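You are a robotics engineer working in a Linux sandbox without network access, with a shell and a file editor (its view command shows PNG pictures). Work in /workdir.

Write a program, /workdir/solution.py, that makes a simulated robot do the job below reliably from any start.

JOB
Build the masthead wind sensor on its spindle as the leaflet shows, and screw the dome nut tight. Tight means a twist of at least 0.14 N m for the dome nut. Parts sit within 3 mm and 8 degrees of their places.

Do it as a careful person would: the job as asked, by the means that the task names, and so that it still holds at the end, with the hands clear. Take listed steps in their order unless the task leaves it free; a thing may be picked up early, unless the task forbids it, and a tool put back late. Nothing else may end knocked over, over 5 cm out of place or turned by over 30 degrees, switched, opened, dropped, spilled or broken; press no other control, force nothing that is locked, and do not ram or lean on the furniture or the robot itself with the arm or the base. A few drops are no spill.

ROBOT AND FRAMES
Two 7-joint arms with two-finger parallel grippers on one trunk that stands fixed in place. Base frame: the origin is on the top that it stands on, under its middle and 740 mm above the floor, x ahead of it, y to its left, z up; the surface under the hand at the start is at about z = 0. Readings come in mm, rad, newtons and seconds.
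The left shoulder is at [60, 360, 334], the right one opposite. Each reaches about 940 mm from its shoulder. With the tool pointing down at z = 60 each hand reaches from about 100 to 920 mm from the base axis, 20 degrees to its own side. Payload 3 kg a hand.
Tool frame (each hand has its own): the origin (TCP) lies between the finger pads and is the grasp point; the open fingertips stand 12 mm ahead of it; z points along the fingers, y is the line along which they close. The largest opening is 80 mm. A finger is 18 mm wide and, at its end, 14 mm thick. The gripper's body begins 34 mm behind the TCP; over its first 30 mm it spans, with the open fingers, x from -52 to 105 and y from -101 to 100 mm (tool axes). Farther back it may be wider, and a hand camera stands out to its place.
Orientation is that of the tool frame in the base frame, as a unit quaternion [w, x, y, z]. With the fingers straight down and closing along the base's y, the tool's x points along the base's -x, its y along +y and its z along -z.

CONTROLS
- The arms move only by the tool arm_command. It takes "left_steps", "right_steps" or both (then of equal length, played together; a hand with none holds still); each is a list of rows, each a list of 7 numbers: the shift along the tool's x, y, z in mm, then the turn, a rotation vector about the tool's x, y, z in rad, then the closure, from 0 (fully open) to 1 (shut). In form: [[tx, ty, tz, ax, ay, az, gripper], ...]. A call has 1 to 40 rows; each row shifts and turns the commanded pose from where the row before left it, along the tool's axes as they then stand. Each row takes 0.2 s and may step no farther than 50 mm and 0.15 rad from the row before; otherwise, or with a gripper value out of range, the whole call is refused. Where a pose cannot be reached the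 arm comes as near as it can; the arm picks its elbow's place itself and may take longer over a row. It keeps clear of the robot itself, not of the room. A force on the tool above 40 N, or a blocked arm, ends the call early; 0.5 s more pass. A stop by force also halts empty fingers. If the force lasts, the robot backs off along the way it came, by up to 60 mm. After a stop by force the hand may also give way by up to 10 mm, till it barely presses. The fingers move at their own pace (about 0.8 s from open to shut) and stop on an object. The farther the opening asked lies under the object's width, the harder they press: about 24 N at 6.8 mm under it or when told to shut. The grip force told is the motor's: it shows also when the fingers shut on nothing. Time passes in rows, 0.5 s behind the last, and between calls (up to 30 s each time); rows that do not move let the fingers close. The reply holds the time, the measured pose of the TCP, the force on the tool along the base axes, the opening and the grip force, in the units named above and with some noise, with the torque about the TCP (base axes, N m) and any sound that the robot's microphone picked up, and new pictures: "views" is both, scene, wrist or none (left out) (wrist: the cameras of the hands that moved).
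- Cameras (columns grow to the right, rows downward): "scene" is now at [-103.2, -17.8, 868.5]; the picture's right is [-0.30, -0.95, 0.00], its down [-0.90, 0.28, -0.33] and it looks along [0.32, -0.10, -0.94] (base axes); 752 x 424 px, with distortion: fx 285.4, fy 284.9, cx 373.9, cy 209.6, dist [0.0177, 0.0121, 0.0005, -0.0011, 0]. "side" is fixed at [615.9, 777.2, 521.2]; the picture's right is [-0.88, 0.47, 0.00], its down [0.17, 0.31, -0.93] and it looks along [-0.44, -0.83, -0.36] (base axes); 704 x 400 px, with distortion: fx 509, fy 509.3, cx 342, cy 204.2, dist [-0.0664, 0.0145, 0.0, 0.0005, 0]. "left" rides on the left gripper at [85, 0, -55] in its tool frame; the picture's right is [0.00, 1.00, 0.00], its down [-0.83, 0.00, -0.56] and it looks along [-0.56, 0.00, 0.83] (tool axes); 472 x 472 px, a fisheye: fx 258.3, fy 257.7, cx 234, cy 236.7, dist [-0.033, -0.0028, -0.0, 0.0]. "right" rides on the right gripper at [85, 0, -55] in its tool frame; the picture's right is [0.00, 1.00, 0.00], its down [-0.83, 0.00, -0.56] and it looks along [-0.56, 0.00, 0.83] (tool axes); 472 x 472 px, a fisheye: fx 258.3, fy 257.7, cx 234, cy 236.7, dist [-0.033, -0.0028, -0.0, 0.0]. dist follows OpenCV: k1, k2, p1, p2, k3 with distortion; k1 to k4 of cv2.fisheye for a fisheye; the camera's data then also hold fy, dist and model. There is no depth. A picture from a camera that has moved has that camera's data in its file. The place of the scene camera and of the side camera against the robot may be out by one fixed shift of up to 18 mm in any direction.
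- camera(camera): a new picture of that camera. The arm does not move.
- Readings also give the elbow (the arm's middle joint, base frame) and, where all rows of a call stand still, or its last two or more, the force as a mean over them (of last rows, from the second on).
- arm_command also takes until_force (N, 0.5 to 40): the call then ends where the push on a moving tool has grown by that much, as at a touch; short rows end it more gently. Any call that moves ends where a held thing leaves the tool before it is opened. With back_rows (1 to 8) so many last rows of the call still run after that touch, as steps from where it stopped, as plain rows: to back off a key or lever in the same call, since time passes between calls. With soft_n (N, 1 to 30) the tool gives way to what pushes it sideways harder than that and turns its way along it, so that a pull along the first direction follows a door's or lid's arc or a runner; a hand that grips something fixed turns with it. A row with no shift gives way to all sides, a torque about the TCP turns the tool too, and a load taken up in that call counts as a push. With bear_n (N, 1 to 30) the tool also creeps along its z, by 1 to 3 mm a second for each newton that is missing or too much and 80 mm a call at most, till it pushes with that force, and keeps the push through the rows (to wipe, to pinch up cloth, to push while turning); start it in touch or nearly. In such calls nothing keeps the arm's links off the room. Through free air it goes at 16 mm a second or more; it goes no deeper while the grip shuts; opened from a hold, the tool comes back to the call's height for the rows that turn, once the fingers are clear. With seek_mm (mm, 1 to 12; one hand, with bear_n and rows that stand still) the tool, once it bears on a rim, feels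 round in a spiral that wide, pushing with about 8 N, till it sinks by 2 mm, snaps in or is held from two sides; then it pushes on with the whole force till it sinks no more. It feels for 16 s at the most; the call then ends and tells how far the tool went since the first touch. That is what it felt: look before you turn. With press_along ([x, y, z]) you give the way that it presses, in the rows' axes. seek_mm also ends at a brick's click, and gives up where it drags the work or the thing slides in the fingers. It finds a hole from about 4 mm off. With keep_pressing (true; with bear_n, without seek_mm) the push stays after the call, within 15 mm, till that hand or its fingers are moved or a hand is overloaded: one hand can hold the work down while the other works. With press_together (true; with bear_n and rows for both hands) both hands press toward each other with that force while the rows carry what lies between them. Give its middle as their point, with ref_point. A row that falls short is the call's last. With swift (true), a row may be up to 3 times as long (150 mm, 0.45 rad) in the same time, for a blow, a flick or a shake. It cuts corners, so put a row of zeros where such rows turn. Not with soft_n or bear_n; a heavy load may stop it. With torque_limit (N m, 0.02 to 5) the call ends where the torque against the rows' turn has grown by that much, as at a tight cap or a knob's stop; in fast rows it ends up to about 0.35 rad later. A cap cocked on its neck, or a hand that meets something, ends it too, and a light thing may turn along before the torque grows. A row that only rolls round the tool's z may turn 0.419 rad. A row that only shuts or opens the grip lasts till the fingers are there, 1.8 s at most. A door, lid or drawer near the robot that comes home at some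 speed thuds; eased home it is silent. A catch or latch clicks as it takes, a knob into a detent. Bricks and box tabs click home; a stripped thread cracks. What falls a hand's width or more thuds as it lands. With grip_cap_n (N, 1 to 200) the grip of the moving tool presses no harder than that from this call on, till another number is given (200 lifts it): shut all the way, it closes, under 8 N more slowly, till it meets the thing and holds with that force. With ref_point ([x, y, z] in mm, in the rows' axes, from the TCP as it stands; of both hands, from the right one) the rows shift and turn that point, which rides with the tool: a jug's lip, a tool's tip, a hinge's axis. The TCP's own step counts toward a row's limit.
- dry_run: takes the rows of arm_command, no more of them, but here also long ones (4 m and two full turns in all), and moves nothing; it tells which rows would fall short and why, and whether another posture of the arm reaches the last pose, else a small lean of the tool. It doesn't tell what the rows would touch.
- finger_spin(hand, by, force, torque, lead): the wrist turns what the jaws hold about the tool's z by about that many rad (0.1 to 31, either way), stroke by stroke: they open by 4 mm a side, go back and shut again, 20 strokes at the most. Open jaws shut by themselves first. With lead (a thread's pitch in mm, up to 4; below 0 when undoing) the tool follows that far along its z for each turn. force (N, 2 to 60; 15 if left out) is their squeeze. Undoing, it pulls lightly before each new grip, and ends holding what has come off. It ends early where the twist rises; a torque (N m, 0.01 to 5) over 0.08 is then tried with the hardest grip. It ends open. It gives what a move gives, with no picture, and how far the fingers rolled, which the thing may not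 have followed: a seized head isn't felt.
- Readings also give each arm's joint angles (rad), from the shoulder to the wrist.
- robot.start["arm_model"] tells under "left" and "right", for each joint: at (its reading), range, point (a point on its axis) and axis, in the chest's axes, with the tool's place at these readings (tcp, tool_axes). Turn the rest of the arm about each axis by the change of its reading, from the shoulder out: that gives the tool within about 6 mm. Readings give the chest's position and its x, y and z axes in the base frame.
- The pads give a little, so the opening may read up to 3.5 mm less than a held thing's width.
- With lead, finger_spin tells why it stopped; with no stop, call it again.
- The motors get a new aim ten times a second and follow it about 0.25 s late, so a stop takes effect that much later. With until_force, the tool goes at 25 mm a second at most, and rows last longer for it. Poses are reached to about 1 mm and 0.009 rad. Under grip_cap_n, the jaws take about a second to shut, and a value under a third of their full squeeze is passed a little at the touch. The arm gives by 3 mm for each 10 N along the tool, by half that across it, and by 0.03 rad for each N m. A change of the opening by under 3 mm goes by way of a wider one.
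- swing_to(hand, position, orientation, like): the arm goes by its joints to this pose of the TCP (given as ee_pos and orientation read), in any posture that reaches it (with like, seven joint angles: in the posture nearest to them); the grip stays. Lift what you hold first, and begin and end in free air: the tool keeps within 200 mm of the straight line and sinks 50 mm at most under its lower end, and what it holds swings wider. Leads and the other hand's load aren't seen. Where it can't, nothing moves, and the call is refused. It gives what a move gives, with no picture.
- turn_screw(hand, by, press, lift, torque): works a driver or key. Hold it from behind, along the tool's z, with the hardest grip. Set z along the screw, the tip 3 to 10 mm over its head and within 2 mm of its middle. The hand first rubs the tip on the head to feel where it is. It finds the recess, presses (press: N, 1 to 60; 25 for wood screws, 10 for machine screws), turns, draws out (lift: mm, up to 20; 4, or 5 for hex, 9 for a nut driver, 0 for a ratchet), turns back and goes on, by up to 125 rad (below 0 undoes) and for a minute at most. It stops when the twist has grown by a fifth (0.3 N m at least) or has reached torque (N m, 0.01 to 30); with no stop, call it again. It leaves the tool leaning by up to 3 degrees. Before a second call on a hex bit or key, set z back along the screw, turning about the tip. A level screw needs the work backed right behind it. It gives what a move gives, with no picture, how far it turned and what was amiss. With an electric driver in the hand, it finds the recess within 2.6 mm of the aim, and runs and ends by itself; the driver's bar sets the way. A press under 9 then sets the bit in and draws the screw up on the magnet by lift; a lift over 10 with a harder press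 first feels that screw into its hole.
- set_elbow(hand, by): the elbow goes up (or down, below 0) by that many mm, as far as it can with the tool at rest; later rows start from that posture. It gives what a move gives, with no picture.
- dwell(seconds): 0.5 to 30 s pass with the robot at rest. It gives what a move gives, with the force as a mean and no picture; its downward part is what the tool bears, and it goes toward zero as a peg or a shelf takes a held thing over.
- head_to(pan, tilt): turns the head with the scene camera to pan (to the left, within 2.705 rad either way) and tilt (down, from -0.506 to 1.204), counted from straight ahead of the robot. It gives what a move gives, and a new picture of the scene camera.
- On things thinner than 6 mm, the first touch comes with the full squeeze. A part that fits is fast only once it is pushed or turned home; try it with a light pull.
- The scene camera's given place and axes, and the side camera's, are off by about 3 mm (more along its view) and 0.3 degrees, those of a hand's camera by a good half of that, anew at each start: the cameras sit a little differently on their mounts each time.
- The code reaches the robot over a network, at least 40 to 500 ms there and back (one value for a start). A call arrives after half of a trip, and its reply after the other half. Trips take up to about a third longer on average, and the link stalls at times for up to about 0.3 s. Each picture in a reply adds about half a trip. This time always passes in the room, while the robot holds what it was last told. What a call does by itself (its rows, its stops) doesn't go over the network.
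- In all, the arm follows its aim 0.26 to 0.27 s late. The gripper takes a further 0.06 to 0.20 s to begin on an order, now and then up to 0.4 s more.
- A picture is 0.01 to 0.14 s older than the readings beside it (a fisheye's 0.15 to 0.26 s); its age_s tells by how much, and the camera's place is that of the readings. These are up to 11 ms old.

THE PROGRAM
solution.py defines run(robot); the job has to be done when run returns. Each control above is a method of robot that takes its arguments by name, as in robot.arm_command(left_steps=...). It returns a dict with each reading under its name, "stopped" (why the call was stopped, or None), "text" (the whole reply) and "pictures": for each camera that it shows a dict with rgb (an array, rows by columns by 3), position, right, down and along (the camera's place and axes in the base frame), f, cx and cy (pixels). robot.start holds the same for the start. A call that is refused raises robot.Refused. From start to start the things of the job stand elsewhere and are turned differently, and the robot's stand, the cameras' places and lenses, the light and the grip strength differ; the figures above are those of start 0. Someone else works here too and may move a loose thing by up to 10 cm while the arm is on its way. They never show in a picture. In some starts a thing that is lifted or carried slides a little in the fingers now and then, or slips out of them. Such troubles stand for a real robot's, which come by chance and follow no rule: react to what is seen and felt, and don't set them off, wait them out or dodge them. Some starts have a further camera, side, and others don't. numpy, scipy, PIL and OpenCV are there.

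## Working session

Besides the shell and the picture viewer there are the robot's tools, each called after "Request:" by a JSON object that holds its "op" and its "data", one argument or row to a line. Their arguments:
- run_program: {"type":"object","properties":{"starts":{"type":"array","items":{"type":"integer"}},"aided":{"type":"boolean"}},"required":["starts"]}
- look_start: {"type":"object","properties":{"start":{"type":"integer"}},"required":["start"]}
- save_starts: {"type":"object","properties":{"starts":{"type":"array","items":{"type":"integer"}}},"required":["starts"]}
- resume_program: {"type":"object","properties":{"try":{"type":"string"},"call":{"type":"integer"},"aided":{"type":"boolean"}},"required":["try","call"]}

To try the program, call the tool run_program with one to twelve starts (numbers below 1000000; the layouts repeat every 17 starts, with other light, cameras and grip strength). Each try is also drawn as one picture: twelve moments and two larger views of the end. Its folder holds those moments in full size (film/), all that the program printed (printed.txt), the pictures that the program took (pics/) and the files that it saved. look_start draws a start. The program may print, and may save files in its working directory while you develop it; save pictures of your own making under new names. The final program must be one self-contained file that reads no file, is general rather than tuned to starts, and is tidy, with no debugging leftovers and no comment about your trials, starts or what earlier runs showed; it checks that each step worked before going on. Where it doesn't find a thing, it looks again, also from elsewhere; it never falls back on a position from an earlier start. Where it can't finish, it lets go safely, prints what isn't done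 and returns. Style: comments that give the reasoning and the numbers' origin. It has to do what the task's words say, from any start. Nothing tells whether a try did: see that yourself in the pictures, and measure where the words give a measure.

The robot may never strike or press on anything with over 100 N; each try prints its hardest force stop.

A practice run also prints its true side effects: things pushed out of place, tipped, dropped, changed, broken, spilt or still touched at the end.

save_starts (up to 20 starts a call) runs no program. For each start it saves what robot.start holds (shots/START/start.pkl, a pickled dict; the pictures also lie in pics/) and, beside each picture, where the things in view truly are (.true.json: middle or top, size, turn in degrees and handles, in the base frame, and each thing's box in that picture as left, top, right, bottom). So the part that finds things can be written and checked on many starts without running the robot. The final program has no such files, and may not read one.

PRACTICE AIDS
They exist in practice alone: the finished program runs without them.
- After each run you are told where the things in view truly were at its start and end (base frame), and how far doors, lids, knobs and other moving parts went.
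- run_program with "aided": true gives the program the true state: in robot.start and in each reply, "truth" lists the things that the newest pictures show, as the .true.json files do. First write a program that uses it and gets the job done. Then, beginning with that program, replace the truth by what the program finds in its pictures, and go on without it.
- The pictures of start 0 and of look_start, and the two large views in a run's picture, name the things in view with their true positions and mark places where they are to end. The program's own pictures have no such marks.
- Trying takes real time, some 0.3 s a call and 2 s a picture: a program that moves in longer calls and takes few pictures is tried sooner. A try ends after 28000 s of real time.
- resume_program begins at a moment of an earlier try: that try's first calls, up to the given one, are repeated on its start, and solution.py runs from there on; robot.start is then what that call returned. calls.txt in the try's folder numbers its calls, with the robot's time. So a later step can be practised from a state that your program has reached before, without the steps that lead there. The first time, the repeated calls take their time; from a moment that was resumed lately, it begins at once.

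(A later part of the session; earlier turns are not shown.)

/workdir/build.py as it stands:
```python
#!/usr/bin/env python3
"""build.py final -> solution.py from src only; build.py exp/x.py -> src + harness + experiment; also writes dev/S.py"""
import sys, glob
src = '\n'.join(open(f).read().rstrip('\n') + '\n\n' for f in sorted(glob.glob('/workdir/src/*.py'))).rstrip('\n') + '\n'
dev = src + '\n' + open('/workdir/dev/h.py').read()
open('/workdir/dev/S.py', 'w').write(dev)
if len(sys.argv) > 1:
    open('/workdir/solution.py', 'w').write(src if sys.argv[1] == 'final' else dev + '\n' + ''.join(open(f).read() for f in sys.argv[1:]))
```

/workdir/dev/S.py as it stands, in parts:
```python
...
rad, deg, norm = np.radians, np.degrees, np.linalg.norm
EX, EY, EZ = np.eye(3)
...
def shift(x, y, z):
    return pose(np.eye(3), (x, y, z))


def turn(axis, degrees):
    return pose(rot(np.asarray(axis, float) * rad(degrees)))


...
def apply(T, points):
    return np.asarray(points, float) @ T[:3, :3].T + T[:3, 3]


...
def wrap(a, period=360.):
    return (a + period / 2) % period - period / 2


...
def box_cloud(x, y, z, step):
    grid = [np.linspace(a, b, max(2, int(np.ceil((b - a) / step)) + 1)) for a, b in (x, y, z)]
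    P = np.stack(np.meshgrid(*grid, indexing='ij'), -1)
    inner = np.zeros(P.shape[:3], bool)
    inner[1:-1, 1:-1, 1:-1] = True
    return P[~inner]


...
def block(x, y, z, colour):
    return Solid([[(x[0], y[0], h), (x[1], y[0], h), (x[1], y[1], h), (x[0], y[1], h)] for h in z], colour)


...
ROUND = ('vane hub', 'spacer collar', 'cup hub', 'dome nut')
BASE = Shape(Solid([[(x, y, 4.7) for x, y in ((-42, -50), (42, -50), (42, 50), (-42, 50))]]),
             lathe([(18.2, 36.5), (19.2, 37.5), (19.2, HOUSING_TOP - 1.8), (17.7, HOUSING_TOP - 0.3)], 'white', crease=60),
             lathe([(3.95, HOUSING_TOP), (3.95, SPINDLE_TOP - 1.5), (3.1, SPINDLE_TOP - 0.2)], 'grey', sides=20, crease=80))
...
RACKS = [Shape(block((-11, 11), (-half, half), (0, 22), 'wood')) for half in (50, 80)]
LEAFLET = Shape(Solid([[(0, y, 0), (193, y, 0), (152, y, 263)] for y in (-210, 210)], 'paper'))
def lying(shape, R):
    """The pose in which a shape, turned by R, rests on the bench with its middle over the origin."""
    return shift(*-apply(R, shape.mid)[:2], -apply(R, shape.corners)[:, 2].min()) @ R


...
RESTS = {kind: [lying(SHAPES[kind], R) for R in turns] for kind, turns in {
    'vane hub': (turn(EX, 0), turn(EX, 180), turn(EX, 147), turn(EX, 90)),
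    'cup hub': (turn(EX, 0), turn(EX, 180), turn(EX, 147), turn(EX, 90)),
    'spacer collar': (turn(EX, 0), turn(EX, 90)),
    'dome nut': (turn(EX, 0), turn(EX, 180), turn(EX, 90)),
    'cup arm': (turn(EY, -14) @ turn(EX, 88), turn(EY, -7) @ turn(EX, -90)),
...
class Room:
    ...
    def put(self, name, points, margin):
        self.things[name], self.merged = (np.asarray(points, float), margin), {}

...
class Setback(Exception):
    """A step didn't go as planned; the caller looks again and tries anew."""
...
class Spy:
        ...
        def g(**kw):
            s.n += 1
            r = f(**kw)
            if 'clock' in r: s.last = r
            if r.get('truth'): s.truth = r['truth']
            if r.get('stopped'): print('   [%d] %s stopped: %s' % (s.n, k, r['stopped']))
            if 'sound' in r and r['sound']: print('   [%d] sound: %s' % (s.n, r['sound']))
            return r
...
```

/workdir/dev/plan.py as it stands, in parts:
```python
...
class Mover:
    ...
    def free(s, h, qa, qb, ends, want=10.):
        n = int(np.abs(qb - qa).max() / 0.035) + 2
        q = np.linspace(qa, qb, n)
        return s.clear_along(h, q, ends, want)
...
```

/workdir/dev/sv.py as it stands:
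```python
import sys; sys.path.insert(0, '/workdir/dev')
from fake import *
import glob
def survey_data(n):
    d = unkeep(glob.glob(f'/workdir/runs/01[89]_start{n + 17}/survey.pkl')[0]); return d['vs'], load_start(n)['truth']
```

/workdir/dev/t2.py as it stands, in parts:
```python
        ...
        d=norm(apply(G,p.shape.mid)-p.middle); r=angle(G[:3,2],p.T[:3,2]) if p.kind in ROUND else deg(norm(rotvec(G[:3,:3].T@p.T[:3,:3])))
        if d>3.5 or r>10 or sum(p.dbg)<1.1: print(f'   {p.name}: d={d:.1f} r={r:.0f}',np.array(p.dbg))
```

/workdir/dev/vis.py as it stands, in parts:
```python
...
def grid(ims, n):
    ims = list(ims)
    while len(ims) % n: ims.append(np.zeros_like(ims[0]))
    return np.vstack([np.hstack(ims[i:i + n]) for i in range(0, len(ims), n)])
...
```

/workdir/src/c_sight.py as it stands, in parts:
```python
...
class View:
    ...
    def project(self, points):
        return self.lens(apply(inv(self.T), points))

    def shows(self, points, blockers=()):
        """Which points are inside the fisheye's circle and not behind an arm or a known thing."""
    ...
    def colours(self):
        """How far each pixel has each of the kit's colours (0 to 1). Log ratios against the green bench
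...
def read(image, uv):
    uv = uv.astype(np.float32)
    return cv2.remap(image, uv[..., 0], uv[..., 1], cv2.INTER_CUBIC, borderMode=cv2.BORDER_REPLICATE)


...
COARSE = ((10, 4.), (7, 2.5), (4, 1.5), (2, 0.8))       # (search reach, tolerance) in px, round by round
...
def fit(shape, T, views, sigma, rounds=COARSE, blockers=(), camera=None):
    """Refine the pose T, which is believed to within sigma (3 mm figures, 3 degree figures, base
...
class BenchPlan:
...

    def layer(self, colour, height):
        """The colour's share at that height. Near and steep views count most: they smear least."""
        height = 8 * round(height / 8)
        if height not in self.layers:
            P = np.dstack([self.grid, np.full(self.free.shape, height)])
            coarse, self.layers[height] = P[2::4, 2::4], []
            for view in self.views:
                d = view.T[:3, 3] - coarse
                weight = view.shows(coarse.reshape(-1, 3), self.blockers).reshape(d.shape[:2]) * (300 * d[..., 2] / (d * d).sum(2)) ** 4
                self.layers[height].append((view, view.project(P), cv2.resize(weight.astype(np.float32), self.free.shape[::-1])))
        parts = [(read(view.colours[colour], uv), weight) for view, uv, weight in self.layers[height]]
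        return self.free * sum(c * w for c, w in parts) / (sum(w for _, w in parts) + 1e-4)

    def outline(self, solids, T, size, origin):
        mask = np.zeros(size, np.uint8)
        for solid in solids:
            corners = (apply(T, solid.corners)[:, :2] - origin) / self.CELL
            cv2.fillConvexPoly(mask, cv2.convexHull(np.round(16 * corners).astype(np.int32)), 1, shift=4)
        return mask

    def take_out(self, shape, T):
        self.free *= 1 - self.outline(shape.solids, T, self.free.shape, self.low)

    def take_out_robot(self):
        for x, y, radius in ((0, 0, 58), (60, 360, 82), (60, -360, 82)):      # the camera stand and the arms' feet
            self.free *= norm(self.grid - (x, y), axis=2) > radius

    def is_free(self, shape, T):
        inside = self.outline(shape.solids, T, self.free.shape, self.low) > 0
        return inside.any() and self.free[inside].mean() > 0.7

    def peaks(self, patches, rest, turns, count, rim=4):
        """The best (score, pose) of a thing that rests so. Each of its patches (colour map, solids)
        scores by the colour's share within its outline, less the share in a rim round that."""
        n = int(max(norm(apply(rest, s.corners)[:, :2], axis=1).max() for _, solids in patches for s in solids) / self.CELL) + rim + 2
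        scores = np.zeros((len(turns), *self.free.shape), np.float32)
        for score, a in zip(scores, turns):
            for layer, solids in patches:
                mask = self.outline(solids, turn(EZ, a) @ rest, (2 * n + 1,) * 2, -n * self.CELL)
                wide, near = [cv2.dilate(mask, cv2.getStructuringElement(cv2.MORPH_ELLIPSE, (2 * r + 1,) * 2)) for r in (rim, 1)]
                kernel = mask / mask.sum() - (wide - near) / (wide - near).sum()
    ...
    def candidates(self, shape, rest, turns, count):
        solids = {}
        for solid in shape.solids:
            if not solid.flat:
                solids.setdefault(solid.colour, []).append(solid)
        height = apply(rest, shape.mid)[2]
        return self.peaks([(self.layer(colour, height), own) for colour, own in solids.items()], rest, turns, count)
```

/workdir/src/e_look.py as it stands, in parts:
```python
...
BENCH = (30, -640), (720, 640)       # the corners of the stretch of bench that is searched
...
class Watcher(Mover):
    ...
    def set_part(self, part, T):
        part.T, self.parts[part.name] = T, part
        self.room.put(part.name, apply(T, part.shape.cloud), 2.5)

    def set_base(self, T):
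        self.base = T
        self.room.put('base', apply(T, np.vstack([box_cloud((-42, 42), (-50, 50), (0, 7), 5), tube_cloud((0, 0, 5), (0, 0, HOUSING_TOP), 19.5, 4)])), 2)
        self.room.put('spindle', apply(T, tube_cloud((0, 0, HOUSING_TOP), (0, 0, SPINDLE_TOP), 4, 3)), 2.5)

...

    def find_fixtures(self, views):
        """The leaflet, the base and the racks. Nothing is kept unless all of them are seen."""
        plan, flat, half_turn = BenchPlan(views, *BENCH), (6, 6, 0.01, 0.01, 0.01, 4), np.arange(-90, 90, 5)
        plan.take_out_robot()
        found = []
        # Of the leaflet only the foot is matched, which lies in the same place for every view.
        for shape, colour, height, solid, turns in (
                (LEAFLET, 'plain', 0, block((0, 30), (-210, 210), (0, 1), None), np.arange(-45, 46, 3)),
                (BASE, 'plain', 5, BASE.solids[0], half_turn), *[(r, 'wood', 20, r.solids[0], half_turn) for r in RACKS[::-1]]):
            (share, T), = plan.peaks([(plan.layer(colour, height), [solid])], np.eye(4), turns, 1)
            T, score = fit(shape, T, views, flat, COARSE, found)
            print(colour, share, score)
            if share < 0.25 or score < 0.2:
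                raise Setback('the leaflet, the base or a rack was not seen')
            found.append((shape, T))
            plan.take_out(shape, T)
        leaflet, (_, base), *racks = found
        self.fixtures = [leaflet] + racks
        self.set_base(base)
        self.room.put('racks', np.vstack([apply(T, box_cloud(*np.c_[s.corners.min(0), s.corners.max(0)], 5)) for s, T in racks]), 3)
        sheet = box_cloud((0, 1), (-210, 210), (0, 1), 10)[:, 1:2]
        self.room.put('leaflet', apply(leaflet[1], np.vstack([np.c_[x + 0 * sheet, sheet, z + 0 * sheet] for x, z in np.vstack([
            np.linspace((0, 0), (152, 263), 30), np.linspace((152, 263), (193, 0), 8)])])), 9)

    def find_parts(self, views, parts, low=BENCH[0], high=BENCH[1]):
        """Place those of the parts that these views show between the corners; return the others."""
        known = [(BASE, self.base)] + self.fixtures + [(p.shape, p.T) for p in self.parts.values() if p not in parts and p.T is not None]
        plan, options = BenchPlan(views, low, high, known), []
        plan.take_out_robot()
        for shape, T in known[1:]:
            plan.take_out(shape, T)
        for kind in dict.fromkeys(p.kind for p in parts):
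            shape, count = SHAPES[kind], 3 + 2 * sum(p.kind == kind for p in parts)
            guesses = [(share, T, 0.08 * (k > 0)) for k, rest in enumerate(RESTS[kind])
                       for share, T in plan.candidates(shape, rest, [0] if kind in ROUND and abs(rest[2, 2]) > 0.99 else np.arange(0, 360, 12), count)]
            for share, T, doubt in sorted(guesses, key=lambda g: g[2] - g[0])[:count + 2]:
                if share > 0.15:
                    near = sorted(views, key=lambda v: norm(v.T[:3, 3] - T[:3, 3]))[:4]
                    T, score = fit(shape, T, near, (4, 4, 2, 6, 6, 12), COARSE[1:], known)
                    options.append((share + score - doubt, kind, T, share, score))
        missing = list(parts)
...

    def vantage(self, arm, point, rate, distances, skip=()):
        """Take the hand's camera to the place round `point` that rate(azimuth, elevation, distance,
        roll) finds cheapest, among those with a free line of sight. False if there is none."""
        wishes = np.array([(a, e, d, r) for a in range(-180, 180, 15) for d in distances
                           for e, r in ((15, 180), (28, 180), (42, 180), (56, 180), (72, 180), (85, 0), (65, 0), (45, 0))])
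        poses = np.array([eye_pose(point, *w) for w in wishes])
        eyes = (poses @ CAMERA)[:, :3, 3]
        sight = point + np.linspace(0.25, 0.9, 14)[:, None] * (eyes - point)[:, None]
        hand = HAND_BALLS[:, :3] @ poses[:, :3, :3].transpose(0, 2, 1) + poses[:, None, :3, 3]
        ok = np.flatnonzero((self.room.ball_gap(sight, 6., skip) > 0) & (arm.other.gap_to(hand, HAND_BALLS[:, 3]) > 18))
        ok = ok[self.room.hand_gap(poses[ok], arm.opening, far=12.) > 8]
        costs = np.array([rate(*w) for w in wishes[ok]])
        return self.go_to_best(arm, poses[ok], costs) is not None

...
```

```bash
cd /workdir && python3 - <<'EOF'
s=open('src/e_look.py').read()
a=s.index("    def find_fixtures"); b=s.index("    def vantage")
s=s[:a]+'''    def find_fixtures(self, views):
        """The leaflet, the base and the racks. Nothing is kept unless all of them are seen."""
        plan, half_turn, found = BenchPlan(views, *BENCH), np.arange(-90, 90, 5), []
        plan.take_out_robot()
        # Of the leaflet only the foot is matched, which lies in the same place for every view.
        for shape, colour, height, solid, turns in (
                (LEAFLET, 'plain', 0, block((0, 70), (-210, 210), (0, 1), None), np.arange(-45, 46, 3)),
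                (BASE, 'plain', 5, BASE.solids[0], half_turn), *[(r, 'wood', 20, r.solids[0], half_turn) for r in RACKS[::-1]]):
            layer = plan.layer(colour, height) - plan.layer('bench', height)
            worth, T = 0., None
            for share, guess in plan.peaks([(layer, [solid])], np.eye(4), turns, 3):
                guess, score = fit(shape, guess, views, (6, 6, 0.01, 0.01, 0.01, 4), COARSE, found)
                print(colour, share, score)
                if share + score > worth:
                    worth, T = share + score, guess
            if worth < 1:
                raise Setback('the leaflet, the base or a rack was not seen')
            found.append((shape, T))
            plan.take_out(shape, T)
        (_, leaflet), (_, base), *racks = found
        self.fixtures = [(LEAFLET, leaflet)] + racks
        self.set_base(base)
        self.room.put('racks', np.vstack([apply(T, box_cloud(*np.c_[s.corners.min(0), s.corners.max(0)], 5)) for s, T in racks]), 3)
        side = np.vstack([np.linspace((0, 0), (152, 263), 30), np.linspace((152, 263), (193, 0), 8)])
        self.room.put('leaflet', apply(leaflet, [(x, y, z) for x, z in side for y in range(-210, 211, 10)]), 9)

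    def settle(self, part, T, views, blockers, rounds=COARSE):
        """Fit a loose part near pose T. It is taken to lie flat unless the pictures speak against
        that: it may lean on the base plate or on a neighbour."""
        views = sorted(views, key=lambda v: norm(v.T[:3, 3] - T[:3, 3]))[:4]
        T, score = fit(part.shape, T, views, (4, 4, 0.1, 0.5, 0.5, 12), rounds, blockers)
        if len(views) > 1 and score > 0.2:
            tilted, better = fit(part.shape, T, views, (3, 3, 3, 12, 12, 8), rounds, blockers)
            if better > score + 0.07:
                return tilted, better
        return T, score

    def find_part(self, part, plan, doubt):
        """Place the part where the plan's views show it best; False if they don't show it. `doubt`
        counts against the unusual ways of lying."""
        guesses, best = [], (0.7, None)
        for k, rest in enumerate(RESTS[part.kind]):
            turns = [0] if part.kind in ROUND and abs(rest[2, 2]) > 0.99 else np.arange(0, 360, 12)
            guesses += [(share - doubt * (k > 0), T) for share, T in plan.candidates(part.shape, rest, turns, 3) if share > 0.15]
        for share, T in sorted(guesses, key=lambda g: -g[0])[:5]:
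            if share + 0.8 > best[0]:       # edge scores hardly exceed 0.8
                T, score = self.settle(part, T, plan.views, plan.blockers, COARSE[1:])
                if share + score > best[0]:
                    best = share + score, T; part.dbg = (share, score)
        if best[1] is not None:
            self.set_part(part, best[1])
            plan.take_out(part.shape, part.T)
        return best[1] is not None

    def find_parts(self, views, parts, low=BENCH[0], high=BENCH[1], doubt=0.2):
        """Place those of the parts that these views show between the corners; return the others."""
        known = [(p.shape, p.T) for p in self.parts.values() if p not in parts and p.T is not None]
        plan = BenchPlan(views, low, high, [(BASE, self.base)] + self.fixtures + known)
        plan.take_out_robot()
        for shape, T in self.fixtures[:1] + known:
            plan.take_out(shape, T)
        # A cup looks like the cup hub, but not the other way round: so the cups come first.
        return [p for p in sorted(parts, key=lambda p: p.kind != 'cup arm') if not self.find_part(p, plan, doubt)]

'''+s[b:]
open('src/e_look.py','w').write(s)
s=open('src/c_sight.py').read()
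s=s.replace('''
    def is_free(self, shape, T):
        inside = self.outline(shape.solids, T, self.free.shape, self.low) > 0
        return inside.any() and self.free[inside].mean() > 0.7
''','')
s=s.replace('''        parts = [(read(view.colours[colour], uv), weight) for view, uv, weight in self.layers[height]]
        return self.free * sum(c * w for c, w in parts) / (sum(w for _, w in parts) + 1e-4)
''','''        seen = self.layers[height]
        return self.free * sum(read(view.colours[colour], uv) * w for view, uv, w in seen) / (sum(w for _, _, w in seen) + 1e-4)
''')
open('src/c_sight.py','w').write(s)
EOF
python3 build.py; cd dev;  (python3 t2.py 0 1 2 3 4 5 6 7 8 > /tmp/a.txt & python3 t2.py 9 10 11 12 13 14 15 16 > /tmp/b.txt; wait); cat /tmp/a.txt /tmp/b.txt | grep -v '^plain\|^wood'; cat /tmp/a.txt /tmp/b.txt | grep '^plain\|^wood' | awk 'NR%12==1||NR%12==2||NR%12==3{printf "%.2f/%.2f ",$2,$3} NR%12==4||NR%12==7||NR%12==10{printf "| %.2f/%.2f ",$2,$3} NR%12==0{print ""}'
```

```text
0 base d=[-0.4  -1.16 -0.  ] r=[0.  0.  0.2] leaflet d=[-0.35 -0.02  0.  ] r=[0.  0.  0.3]
   missing [] 10.6 22.7
   vane hub: d=5.2 r=2 [0.74 0.66]
   nose weight: d=5.8 r=8 [0.67 0.73]
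   tail fin: d=4.5 r=1 [0.73 0.82]
   spacer collar: d=6.8 r=5 [0.9  0.83]
   cup hub: d=6.6 r=1 [0.62 0.73]
   cup arm 2: d=4.8 r=4 [0.65 0.71]
1 base d=[-1.28 -1.79 -0.  ] r=[-0.   0.   0.3] leaflet d=[ 0.63 -2.52  0.  ] r=[0.  0.  0.1]
   missing [] 9.9 22.0
   spacer collar: d=3.9 r=2 [0.93 0.86]
2 base d=[ 0.26  1.02 -0.  ] r=[ 0.   0.  -0.3] leaflet d=[1.35 1.32 0.  ] r=[ 0.   0.  -0.6]
   missing [] 9.4 21.1
   vane hub: d=4.1 r=1 [0.75 0.71]
   spacer collar: d=4.7 r=7 [0.89 0.79]
   cup arm 3: d=5.6 r=5 [0.56 0.72]
3 base d=[-0.8  -1.31 -0.  ] r=[-0.   0.   0.2] leaflet d=[ 1.08 -2.8   0.  ] r=[-0.   0.  -0.2]
   missing [] 8.9 20.4
   cup hub: d=685.4 r=90 [0.48 0.45]
   cup arm 3: d=163.1 r=124 [0.67 0.39]
4 base d=[ 0.44 -1.08 -0.  ] r=[-0.   0.  -1.2] leaflet d=[ 2.21 -2.28  0.  ] r=[-0.  0.  0.]
   missing [] 9.3 21.6
   nose weight: d=6.3 r=96 [0.44 0.69]
   cup hub: d=185.6 r=0 [0.48 0.33]
   cup arm 1: d=208.9 r=125 [0.68 0.42]
5 base d=[-0.5  -0.69 -0.  ] r=[-0.  -0.  -0.4] leaflet d=[ 1.26 -2.22  0.  ] r=[0.  0.  0.2]
   missing [] 8.4 21.3
   vane hub: d=3.9 r=1 [0.88 0.58]
   spacer collar: d=4.5 r=3 [0.92 0.79]
   cup hub: d=127.7 r=0 [0.46 0.33]
   cup arm 2: d=122.2 r=155 [0.64 0.39]
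   cup arm 3: d=4.3 r=0 [0.63 0.65]
   dome nut: d=4.1 r=0 [0.87 0.58]
6 base d=[-2.24 -1.89  0.  ] r=[-0.  0.  0.] leaflet d=[-1.1 -0.7  0. ] r=[-0.   0.   0.2]
   missing [] 6.7 16.1
   cup hub: d=757.6 r=90 [0.51 0.53]
   cup arm 3: d=159.7 r=42 [0.64 0.36]
7 base d=[ 0.81  1.5  -0.  ] r=[-0. -0. -0.] leaflet d=[ 1.54 -3.63  0.  ] r=[-0.   0.   0.3]
   missing [] 6.4 15.8
   cup hub: d=740.9 r=90 [0.48 0.46]
   cup arm 3: d=284.8 r=53 [0.68 0.39]
8 base d=[ 0.08 -1.97 -0.  ] r=[-0.  -0.  -0.3] leaflet d=[ 0.73 -3.29  0.  ] r=[-0.   0.  -0.3]
   missing [] 5.8 15.0
   cup hub: d=306.7 r=0 [0.51 0.38]
   cup arm 2: d=301.1 r=115 [0.67 0.35]
   cup arm 3: d=3.7 r=0 [0.59 0.67]
9 base d=[-0.25 -0.54 -0.  ] r=[-0.   0.   0.5] leaflet d=[1.46 3.25 0.  ] r=[-0.  0. -0.]
   missing [] 10.0 23.1
10 base d=[-0.37 -0.18  0.  ] r=[-0.  -0.   1.2] leaflet d=[ 2.18 -0.01  0.  ] r=[-0.   0.   0.3]
   missing [] 10.0 22.3
11 base d=[-0.97 -0.58 -0.  ] r=[ 0.  -0.  -0.2] leaflet d=[-0.44 -1.25  0.  ] r=[-0.   0.  -0.6]
   missing [] 9.0 20.7
   cup arm 3: d=3.5 r=1 [0.66 0.64]
12 base d=[-0.44 -2.14  0.  ] r=[-0.   0.   0.1] leaflet d=[ 0.38 -2.03  0.  ] r=[-0.   0.   0.1]
   missing [] 8.3 23.1
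   vane hub: d=4.1 r=0 [0.8  0.51]
   nose weight: d=1.9 r=1 [0.42 0.59]
   cup hub: d=171.6 r=0 [0.44 0.34]
   cup arm 3: d=148.4 r=4 [0.59 0.39]
   dome nut: d=4.4 r=0 [0.82 0.51]
13 base d=[-1.56 -0.   -0.  ] r=[ 0.  -0.   0.6] leaflet d=[ 1.39 -2.16  0.  ] r=[-0.   0.  -0.1]
   missing [] 8.9 20.0
   spacer collar: d=3.7 r=0 [0.94 0.76]
   cup hub: d=167.8 r=0 [0.46 0.4 ]
   cup arm 2: d=253.9 r=15 [0.68 0.33]
14 base d=[-2.51 -1.84  0.  ] r=[-0.   0.   0.9] leaflet d=[ 1.48  0.08 -0.  ] r=[ 0.  -0.  -0.1]
   missing [] 8.7 20.7
   nose weight: d=772.1 r=169 [0.38 0.54]
   spacer collar: d=3.7 r=0 [0.88 0.76]
15 base d=[ 0.95 -0.76  0.  ] r=[-0.  -0.  -0.6] leaflet d=[ 6.55  0.22 -0.  ] r=[-0.   0.  -0.4]
   missing [] 7.2 16.6
   cup hub: d=531.6 r=90 [0.53 0.34]
   cup arm 3: d=60.1 r=115 [0.6  0.49]
16 base d=[-1.09  1.   -0.  ] r=[ 0.   0.  -0.6] leaflet d=[3.   1.45 0.  ] r=[-0.   0.  -0.9]
   missing [] 6.4 15.5
   tail fin: d=3.8 r=0 [0.85 0.72]
   cup hub: d=325.7 r=0 [0.51 0.37]
   cup arm 2: d=171.1 r=48 [0.67 0.36]
1.04/0.70 0.94/0.59 0.92/0.55 | 1.75/0.61 | 1.71/0.79 | 1.57/0.67 
1.03/0.81 0.89/0.63 0.88/0.81 | 1.71/0.70 | 1.85/0.64 | 1.63/0.67 
0.92/0.69 0.84/0.58 0.81/0.64 | 1.75/0.61 | 1.80/0.70 | 1.54/0.64 
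0.84/0.68 0.80/0.68 0.77/0.55 | 1.85/0.77 | 1.86/0.70 | 1.66/0.72 
0.96/0.70 0.89/0.63 0.89/0.70 | 1.74/0.73 | 1.58/0.65 | 1.58/0.82 
0.77/0.68 0.74/0.56 0.73/0.65 | 1.58/0.65 | 1.87/0.65 | 1.65/0.75 
1.06/0.72 0.92/0.60 0.90/0.73 | 1.88/0.79 | 1.86/0.69 | 1.65/0.74 
0.98/0.71 0.94/0.59 0.94/0.71 | 1.78/0.71 | 1.90/0.68 | 1.67/0.72 
0.92/0.71 0.88/0.62 0.85/0.71 | 1.86/0.73 | 1.85/0.65 | 1.69/0.75 
0.93/0.69 0.90/0.52 0.90/0.64 | 1.83/0.61 | 1.80/0.52 | 1.61/0.64 
1.05/0.69 0.95/0.58 0.95/0.69 | 1.89/0.76 | 1.79/0.62 | 1.72/0.68 
0.96/0.67 0.91/0.49 0.90/0.67 | 1.82/0.68 | 1.74/0.51 | 1.55/0.82 
1.13/0.60 0.99/0.47 0.98/0.55 | 1.85/0.64 | 1.76/0.55 | 1.57/0.59 
0.99/0.71 0.84/0.71 0.83/0.65 | 1.83/0.59 | 1.79/0.53 | 1.66/0.66 
0.95/0.69 0.89/0.57 0.87/0.47 | 1.80/0.70 | 1.71/0.52 | 1.57/0.69 
1.12/0.66 1.00/0.59 0.97/0.54 | 1.90/0.77 | 1.77/0.60 | 1.68/0.69 
0.99/0.61 0.86/0.51 0.84/0.48 | 1.68/0.62 | 1.85/0.58 | 1.61/0.51 
```

```bash
cd /workdir && python3 - <<'EOF'
s=open('src/c_sight.py').read()
a=s.index("    def layer(self"); 
s=s[:a]+'''    def layer(self, colour, height):
        """The colour's share at that height. Near and steep views count most: they smear least."""
        height = 8 * round(height / 8)
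        if height not in self.layers:
            P = np.dstack([self.grid, np.full(self.free.shape, height)]).astype(np.float32)
            coarse, seen = P[2::4, 2::4], []
            for view in self.views:
                d = view.T[:3, 3] - coarse
                weight = view.shows(coarse.reshape(-1, 3), self.blockers).reshape(d.shape[:2]) * (300 * d[..., 2] / (d * d).sum(2)) ** 4
                seen.append((view, view.project(P), cv2.resize(weight.astype(np.float32), self.free.shape[::-1])))
            total = sum(w for _, _, w in seen) + 1e-4
            self.layers[height] = functools.cache(lambda c: sum(read(view.colours[c], uv) * w for view, uv, w in seen) / total)
        return self.free * self.layers[height](colour)

    def outline(self, solids, T, size, origin):
        mask = np.zeros(size, np.uint8)
        for solid in solids:
            corners = (apply(T, solid.corners)[:, :2] - origin) / self.CELL
            cv2.fillConvexPoly(mask, cv2.convexHull(np.round(16 * corners).astype(np.int32)), 1, shift=4)
        return mask

    def take_out(self, shape, T):
        self.free *= 1 - self.outline(shape.solids, T, self.free.shape, self.low)

    def take_out_robot(self):
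        for x, y, radius in ((0, 0, 58), (60, 360, 82), (60, -360, 82)):      # the camera stand and the arms' feet
            self.free *= norm(self.grid - (x, y), axis=2) > radius

    def candidates(self, solids, rest, turns, count):
        """The best (score, pose) of a thing that rests so: by the share of each solid's colour within
        its outline, less that share in a rim 8 mm wide. Bench in the rim counts for it."""
        corners, groups = np.vstack([apply(rest, s.corners) for s in solids]), {}
        n, height = int(norm(corners[:, :2], axis=1).max() / self.CELL) + 6, (corners[:, 2].min() + corners[:, 2].max()) / 2
        for solid in solids:
            if not solid.flat:
                groups.setdefault(solid.colour, []).append(solid)
        scores = np.zeros((len(turns), *self.free.shape), np.float32)
        for colour, group in groups.items():
            layer = self.layer(colour, height) - 0.5 * self.layer('bench', height)
            for score, a in zip(scores, turns):
                masks = np.array([self.outline([s], turn(EZ, a) @ rest, (2 * n + 1,) * 2, -n * self.CELL) for s in group])
                wide, near = [cv2.dilate(masks.max(0), cv2.getStructuringElement(cv2.MORPH_ELLIPSE, (w, w))) for w in (9, 3)]
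                kernel = (masks / masks.sum((1, 2), keepdims=True)).mean(0) - (wide - near) / (wide - near).sum()
                score += cv2.filter2D(layer, -1, kernel.astype(np.float32), borderType=cv2.BORDER_CONSTANT) / len(groups)
        found = []
        for _ in range(count):
            k, row, column = np.unravel_index(scores.argmax(), scores.shape)
            found.append((scores[k, row, column] / 1.5, shift(*self.grid[row, column], 0) @ turn(EZ, turns[k]) @ rest))
            # The next one has to lie 20 mm or 40 degrees from this one.
            scores[np.abs(wrap(np.asarray(turns) - turns[k])) < 40, max(0, row - 10):row + 11, max(0, column - 10):column + 11] = -1
        return found
'''
open('src/c_sight.py','w').write(s)
s=open('src/e_look.py').read()
a=s.index("        for shape, colour, height, solid, turns in ("); b=s.index("            found.append((shape, T))")
s=s[:a]+'''        for shape, solid, turns in ((LEAFLET, block((0, 70), (-210, 210), (0, 1), 'plain'), np.arange(-45, 46, 3)),
                                    (BASE, block((-42, 42), (-50, 50), (0, 5), 'plain'), half_turn),
                                    *[(rack, rack.solids[0], half_turn) for rack in RACKS[::-1]]):
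            fits = [(share, *fit(shape, T, views, (6, 6, 0.01, 0.01, 0.01, 4), COARSE, found))
                    for share, T in plan.candidates([solid], np.eye(4), turns, 2)]
            share, T, score = max(fits, key=lambda f: f[0] + f[2])
            print('plain', share, score)
            if share + score < 0.75:
                raise Setback('the leaflet, the base or a rack was not seen')
'''+s[b:]
s=s.replace("plan.candidates(part.shape, rest, turns, 3)","plan.candidates(part.shape.solids, rest, turns, 3)")
open('src/e_look.py','w').write(s)
EOF
python3 build.py; cd dev; sed -i 's/if d>3.5 or/if d>7 or/' t2.py; (python3 t2.py 0 1 2 3 4 5 6 7 8 > /tmp/a.txt & python3 t2.py 9 10 11 12 13 14 15 16 > /tmp/b.txt; wait); cat /tmp/a.txt /tmp/b.txt | grep -v '^plain\|^wood' | sed 's/r=\[[^]]*\]//g'; cat /tmp/a.txt /tmp/b.txt | grep '^plain\|^wood' | awk '{k=NR%4; if(!(k in a)||$2<a[k])a[k]=$2; if(!(k in b)||$3<b[k])b[k]=$3} END{for(k in a)print k,a[k],b[k]}'; python3 -m cProfile -s tottime t2.py 3 | head -24 | tail -14
```

```text
0 base d=[-0.4  -1.16 -0.  ]  leaflet d=[-0.35 -0.02  0.  ] 
   missing [] 5.0 15.2
   cup arm 3: d=0.8 r=11 [0.47 0.58]
1 base d=[-1.27 -1.79 -0.  ]  leaflet d=[ 0.63 -2.52  0.  ] 
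   missing [] 5.9 15.2
2 base d=[ 0.26  1.02 -0.  ]  leaflet d=[1.35 1.32 0.  ] 
   missing [] 5.1 15.0
   cup arm 2: d=29.3 r=101 [0.58 0.61]
   cup arm 3: d=2.7 r=2 [0.46 0.56]
3 base d=[-0.79 -1.31 -0.  ]  leaflet d=[ 1.08 -2.8   0.  ] 
   missing [] 4.6 13.7
4 base d=[ 0.44 -1.08 -0.  ]  leaflet d=[ 2.21 -2.28  0.  ] 
   missing [] 4.9 14.6
   nose weight: d=6.4 r=97 [0.44 0.7 ]
   cup arm 3: d=3.5 r=18 [0.56 0.58]
5 base d=[-0.5  -0.69 -0.  ]  leaflet d=[74.25 13.44  0.  ] 
   missing [] 4.5 15.0
   cup arm 3: d=120.3 r=75 [0.43 0.35]
6 base d=[-2.24 -1.89  0.  ]  leaflet d=[-1.1 -0.7  0. ] 
   missing [] 5.3 18.8
7 base d=[ 0.81  1.5  -0.  ]  leaflet d=[ 1.54 -3.63  0.  ] 
   missing [] 6.4 19.8
   cup arm 3: d=8.9 r=176 [0.3  0.62]
8 base d=[ 0.09 -1.97 -0.  ]  leaflet d=[ 0.73 -3.29  0.  ] 
   missing [] 6.3 15.3
9 base d=[-0.25 -0.54 -0.  ]  leaflet d=[1.46 3.25 0.  ] 
   missing [] 5.2 15.8
10 base d=[-0.37 -0.18  0.  ]  leaflet d=[ 2.18 -0.01  0.  ] 
   missing [] 5.8 15.3
11 base d=[-0.97 -0.58 -0.  ]  leaflet d=[-0.44 -1.25  0.  ] 
   missing [] 5.0 14.6
12 base d=[-0.44 -2.14  0.  ]  leaflet d=[ 0.38 -2.03  0.  ] 
   missing [] 4.8 15.2
   nose weight: d=1.9 r=1 [0.45 0.59]
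13 base d=[-1.54  0.   -0.  ]  leaflet d=[ 1.39 -2.16  0.  ] 
   missing [] 5.3 14.9
   cup arm 3: d=1.9 r=2 [0.5 0.6]
14 base d=[-2.51 -1.84  0.  ]  leaflet d=[ 1.48  0.08 -0.  ] 
   missing [] 4.7 14.7
   nose weight: d=397.5 r=60 [0.32 0.75]
15 base d=[ 0.99 -1.03  0.  ]  leaflet d=[ 6.55  0.22 -0.  ] 
   missing [] 5.7 19.1
16 base d=[-1.09  1.01 -0.  ]  leaflet d=[3.   1.45 0.  ] 
   missing [] 6.6 19.0
0 0.6832885 0.5068679998973296
1 0.38856912 0.3940178604240527
2 0.7941174 0.5883971091439796
3 0.7240055 0.5079743687424613
   ncalls  tottime  percall  cumtime  percall filename:lineno(function)
      776   13.838    0.018   13.838    0.018 {filter2D}
    32104    2.668    0.000    2.668    0.000 {method 'reduce' of 'numpy.ufunc' objects}
     1542    1.332    0.001    1.332    0.001 {remap}
     1092    1.051    0.001    3.347    0.003 S.py:270(hand_hides)
     2468    1.012    0.000    1.253    0.001 S.py:300(lens)
    11708    0.607    0.000    0.666    0.000 S.py:51(apply)
     4044    0.604    0.000    1.636    0.000 S.py:132(hides)
       29    0.548    0.019   20.415    0.704 S.py:480(candidates)
      504    0.437    0.001    4.919    0.010 S.py:358(__init__)
      546    0.251    0.000    5.097    0.009 S.py:309(shows)
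     2903    0.239    0.000    0.239    0.000 {method 'argmax' of 'numpy.ndarray' objects}
     2820    0.224    0.000    0.290    0.000 S.py:387(choose)
     4148    0.211    0.000    0.625    0.000 numeric.py:1556(cross)
```

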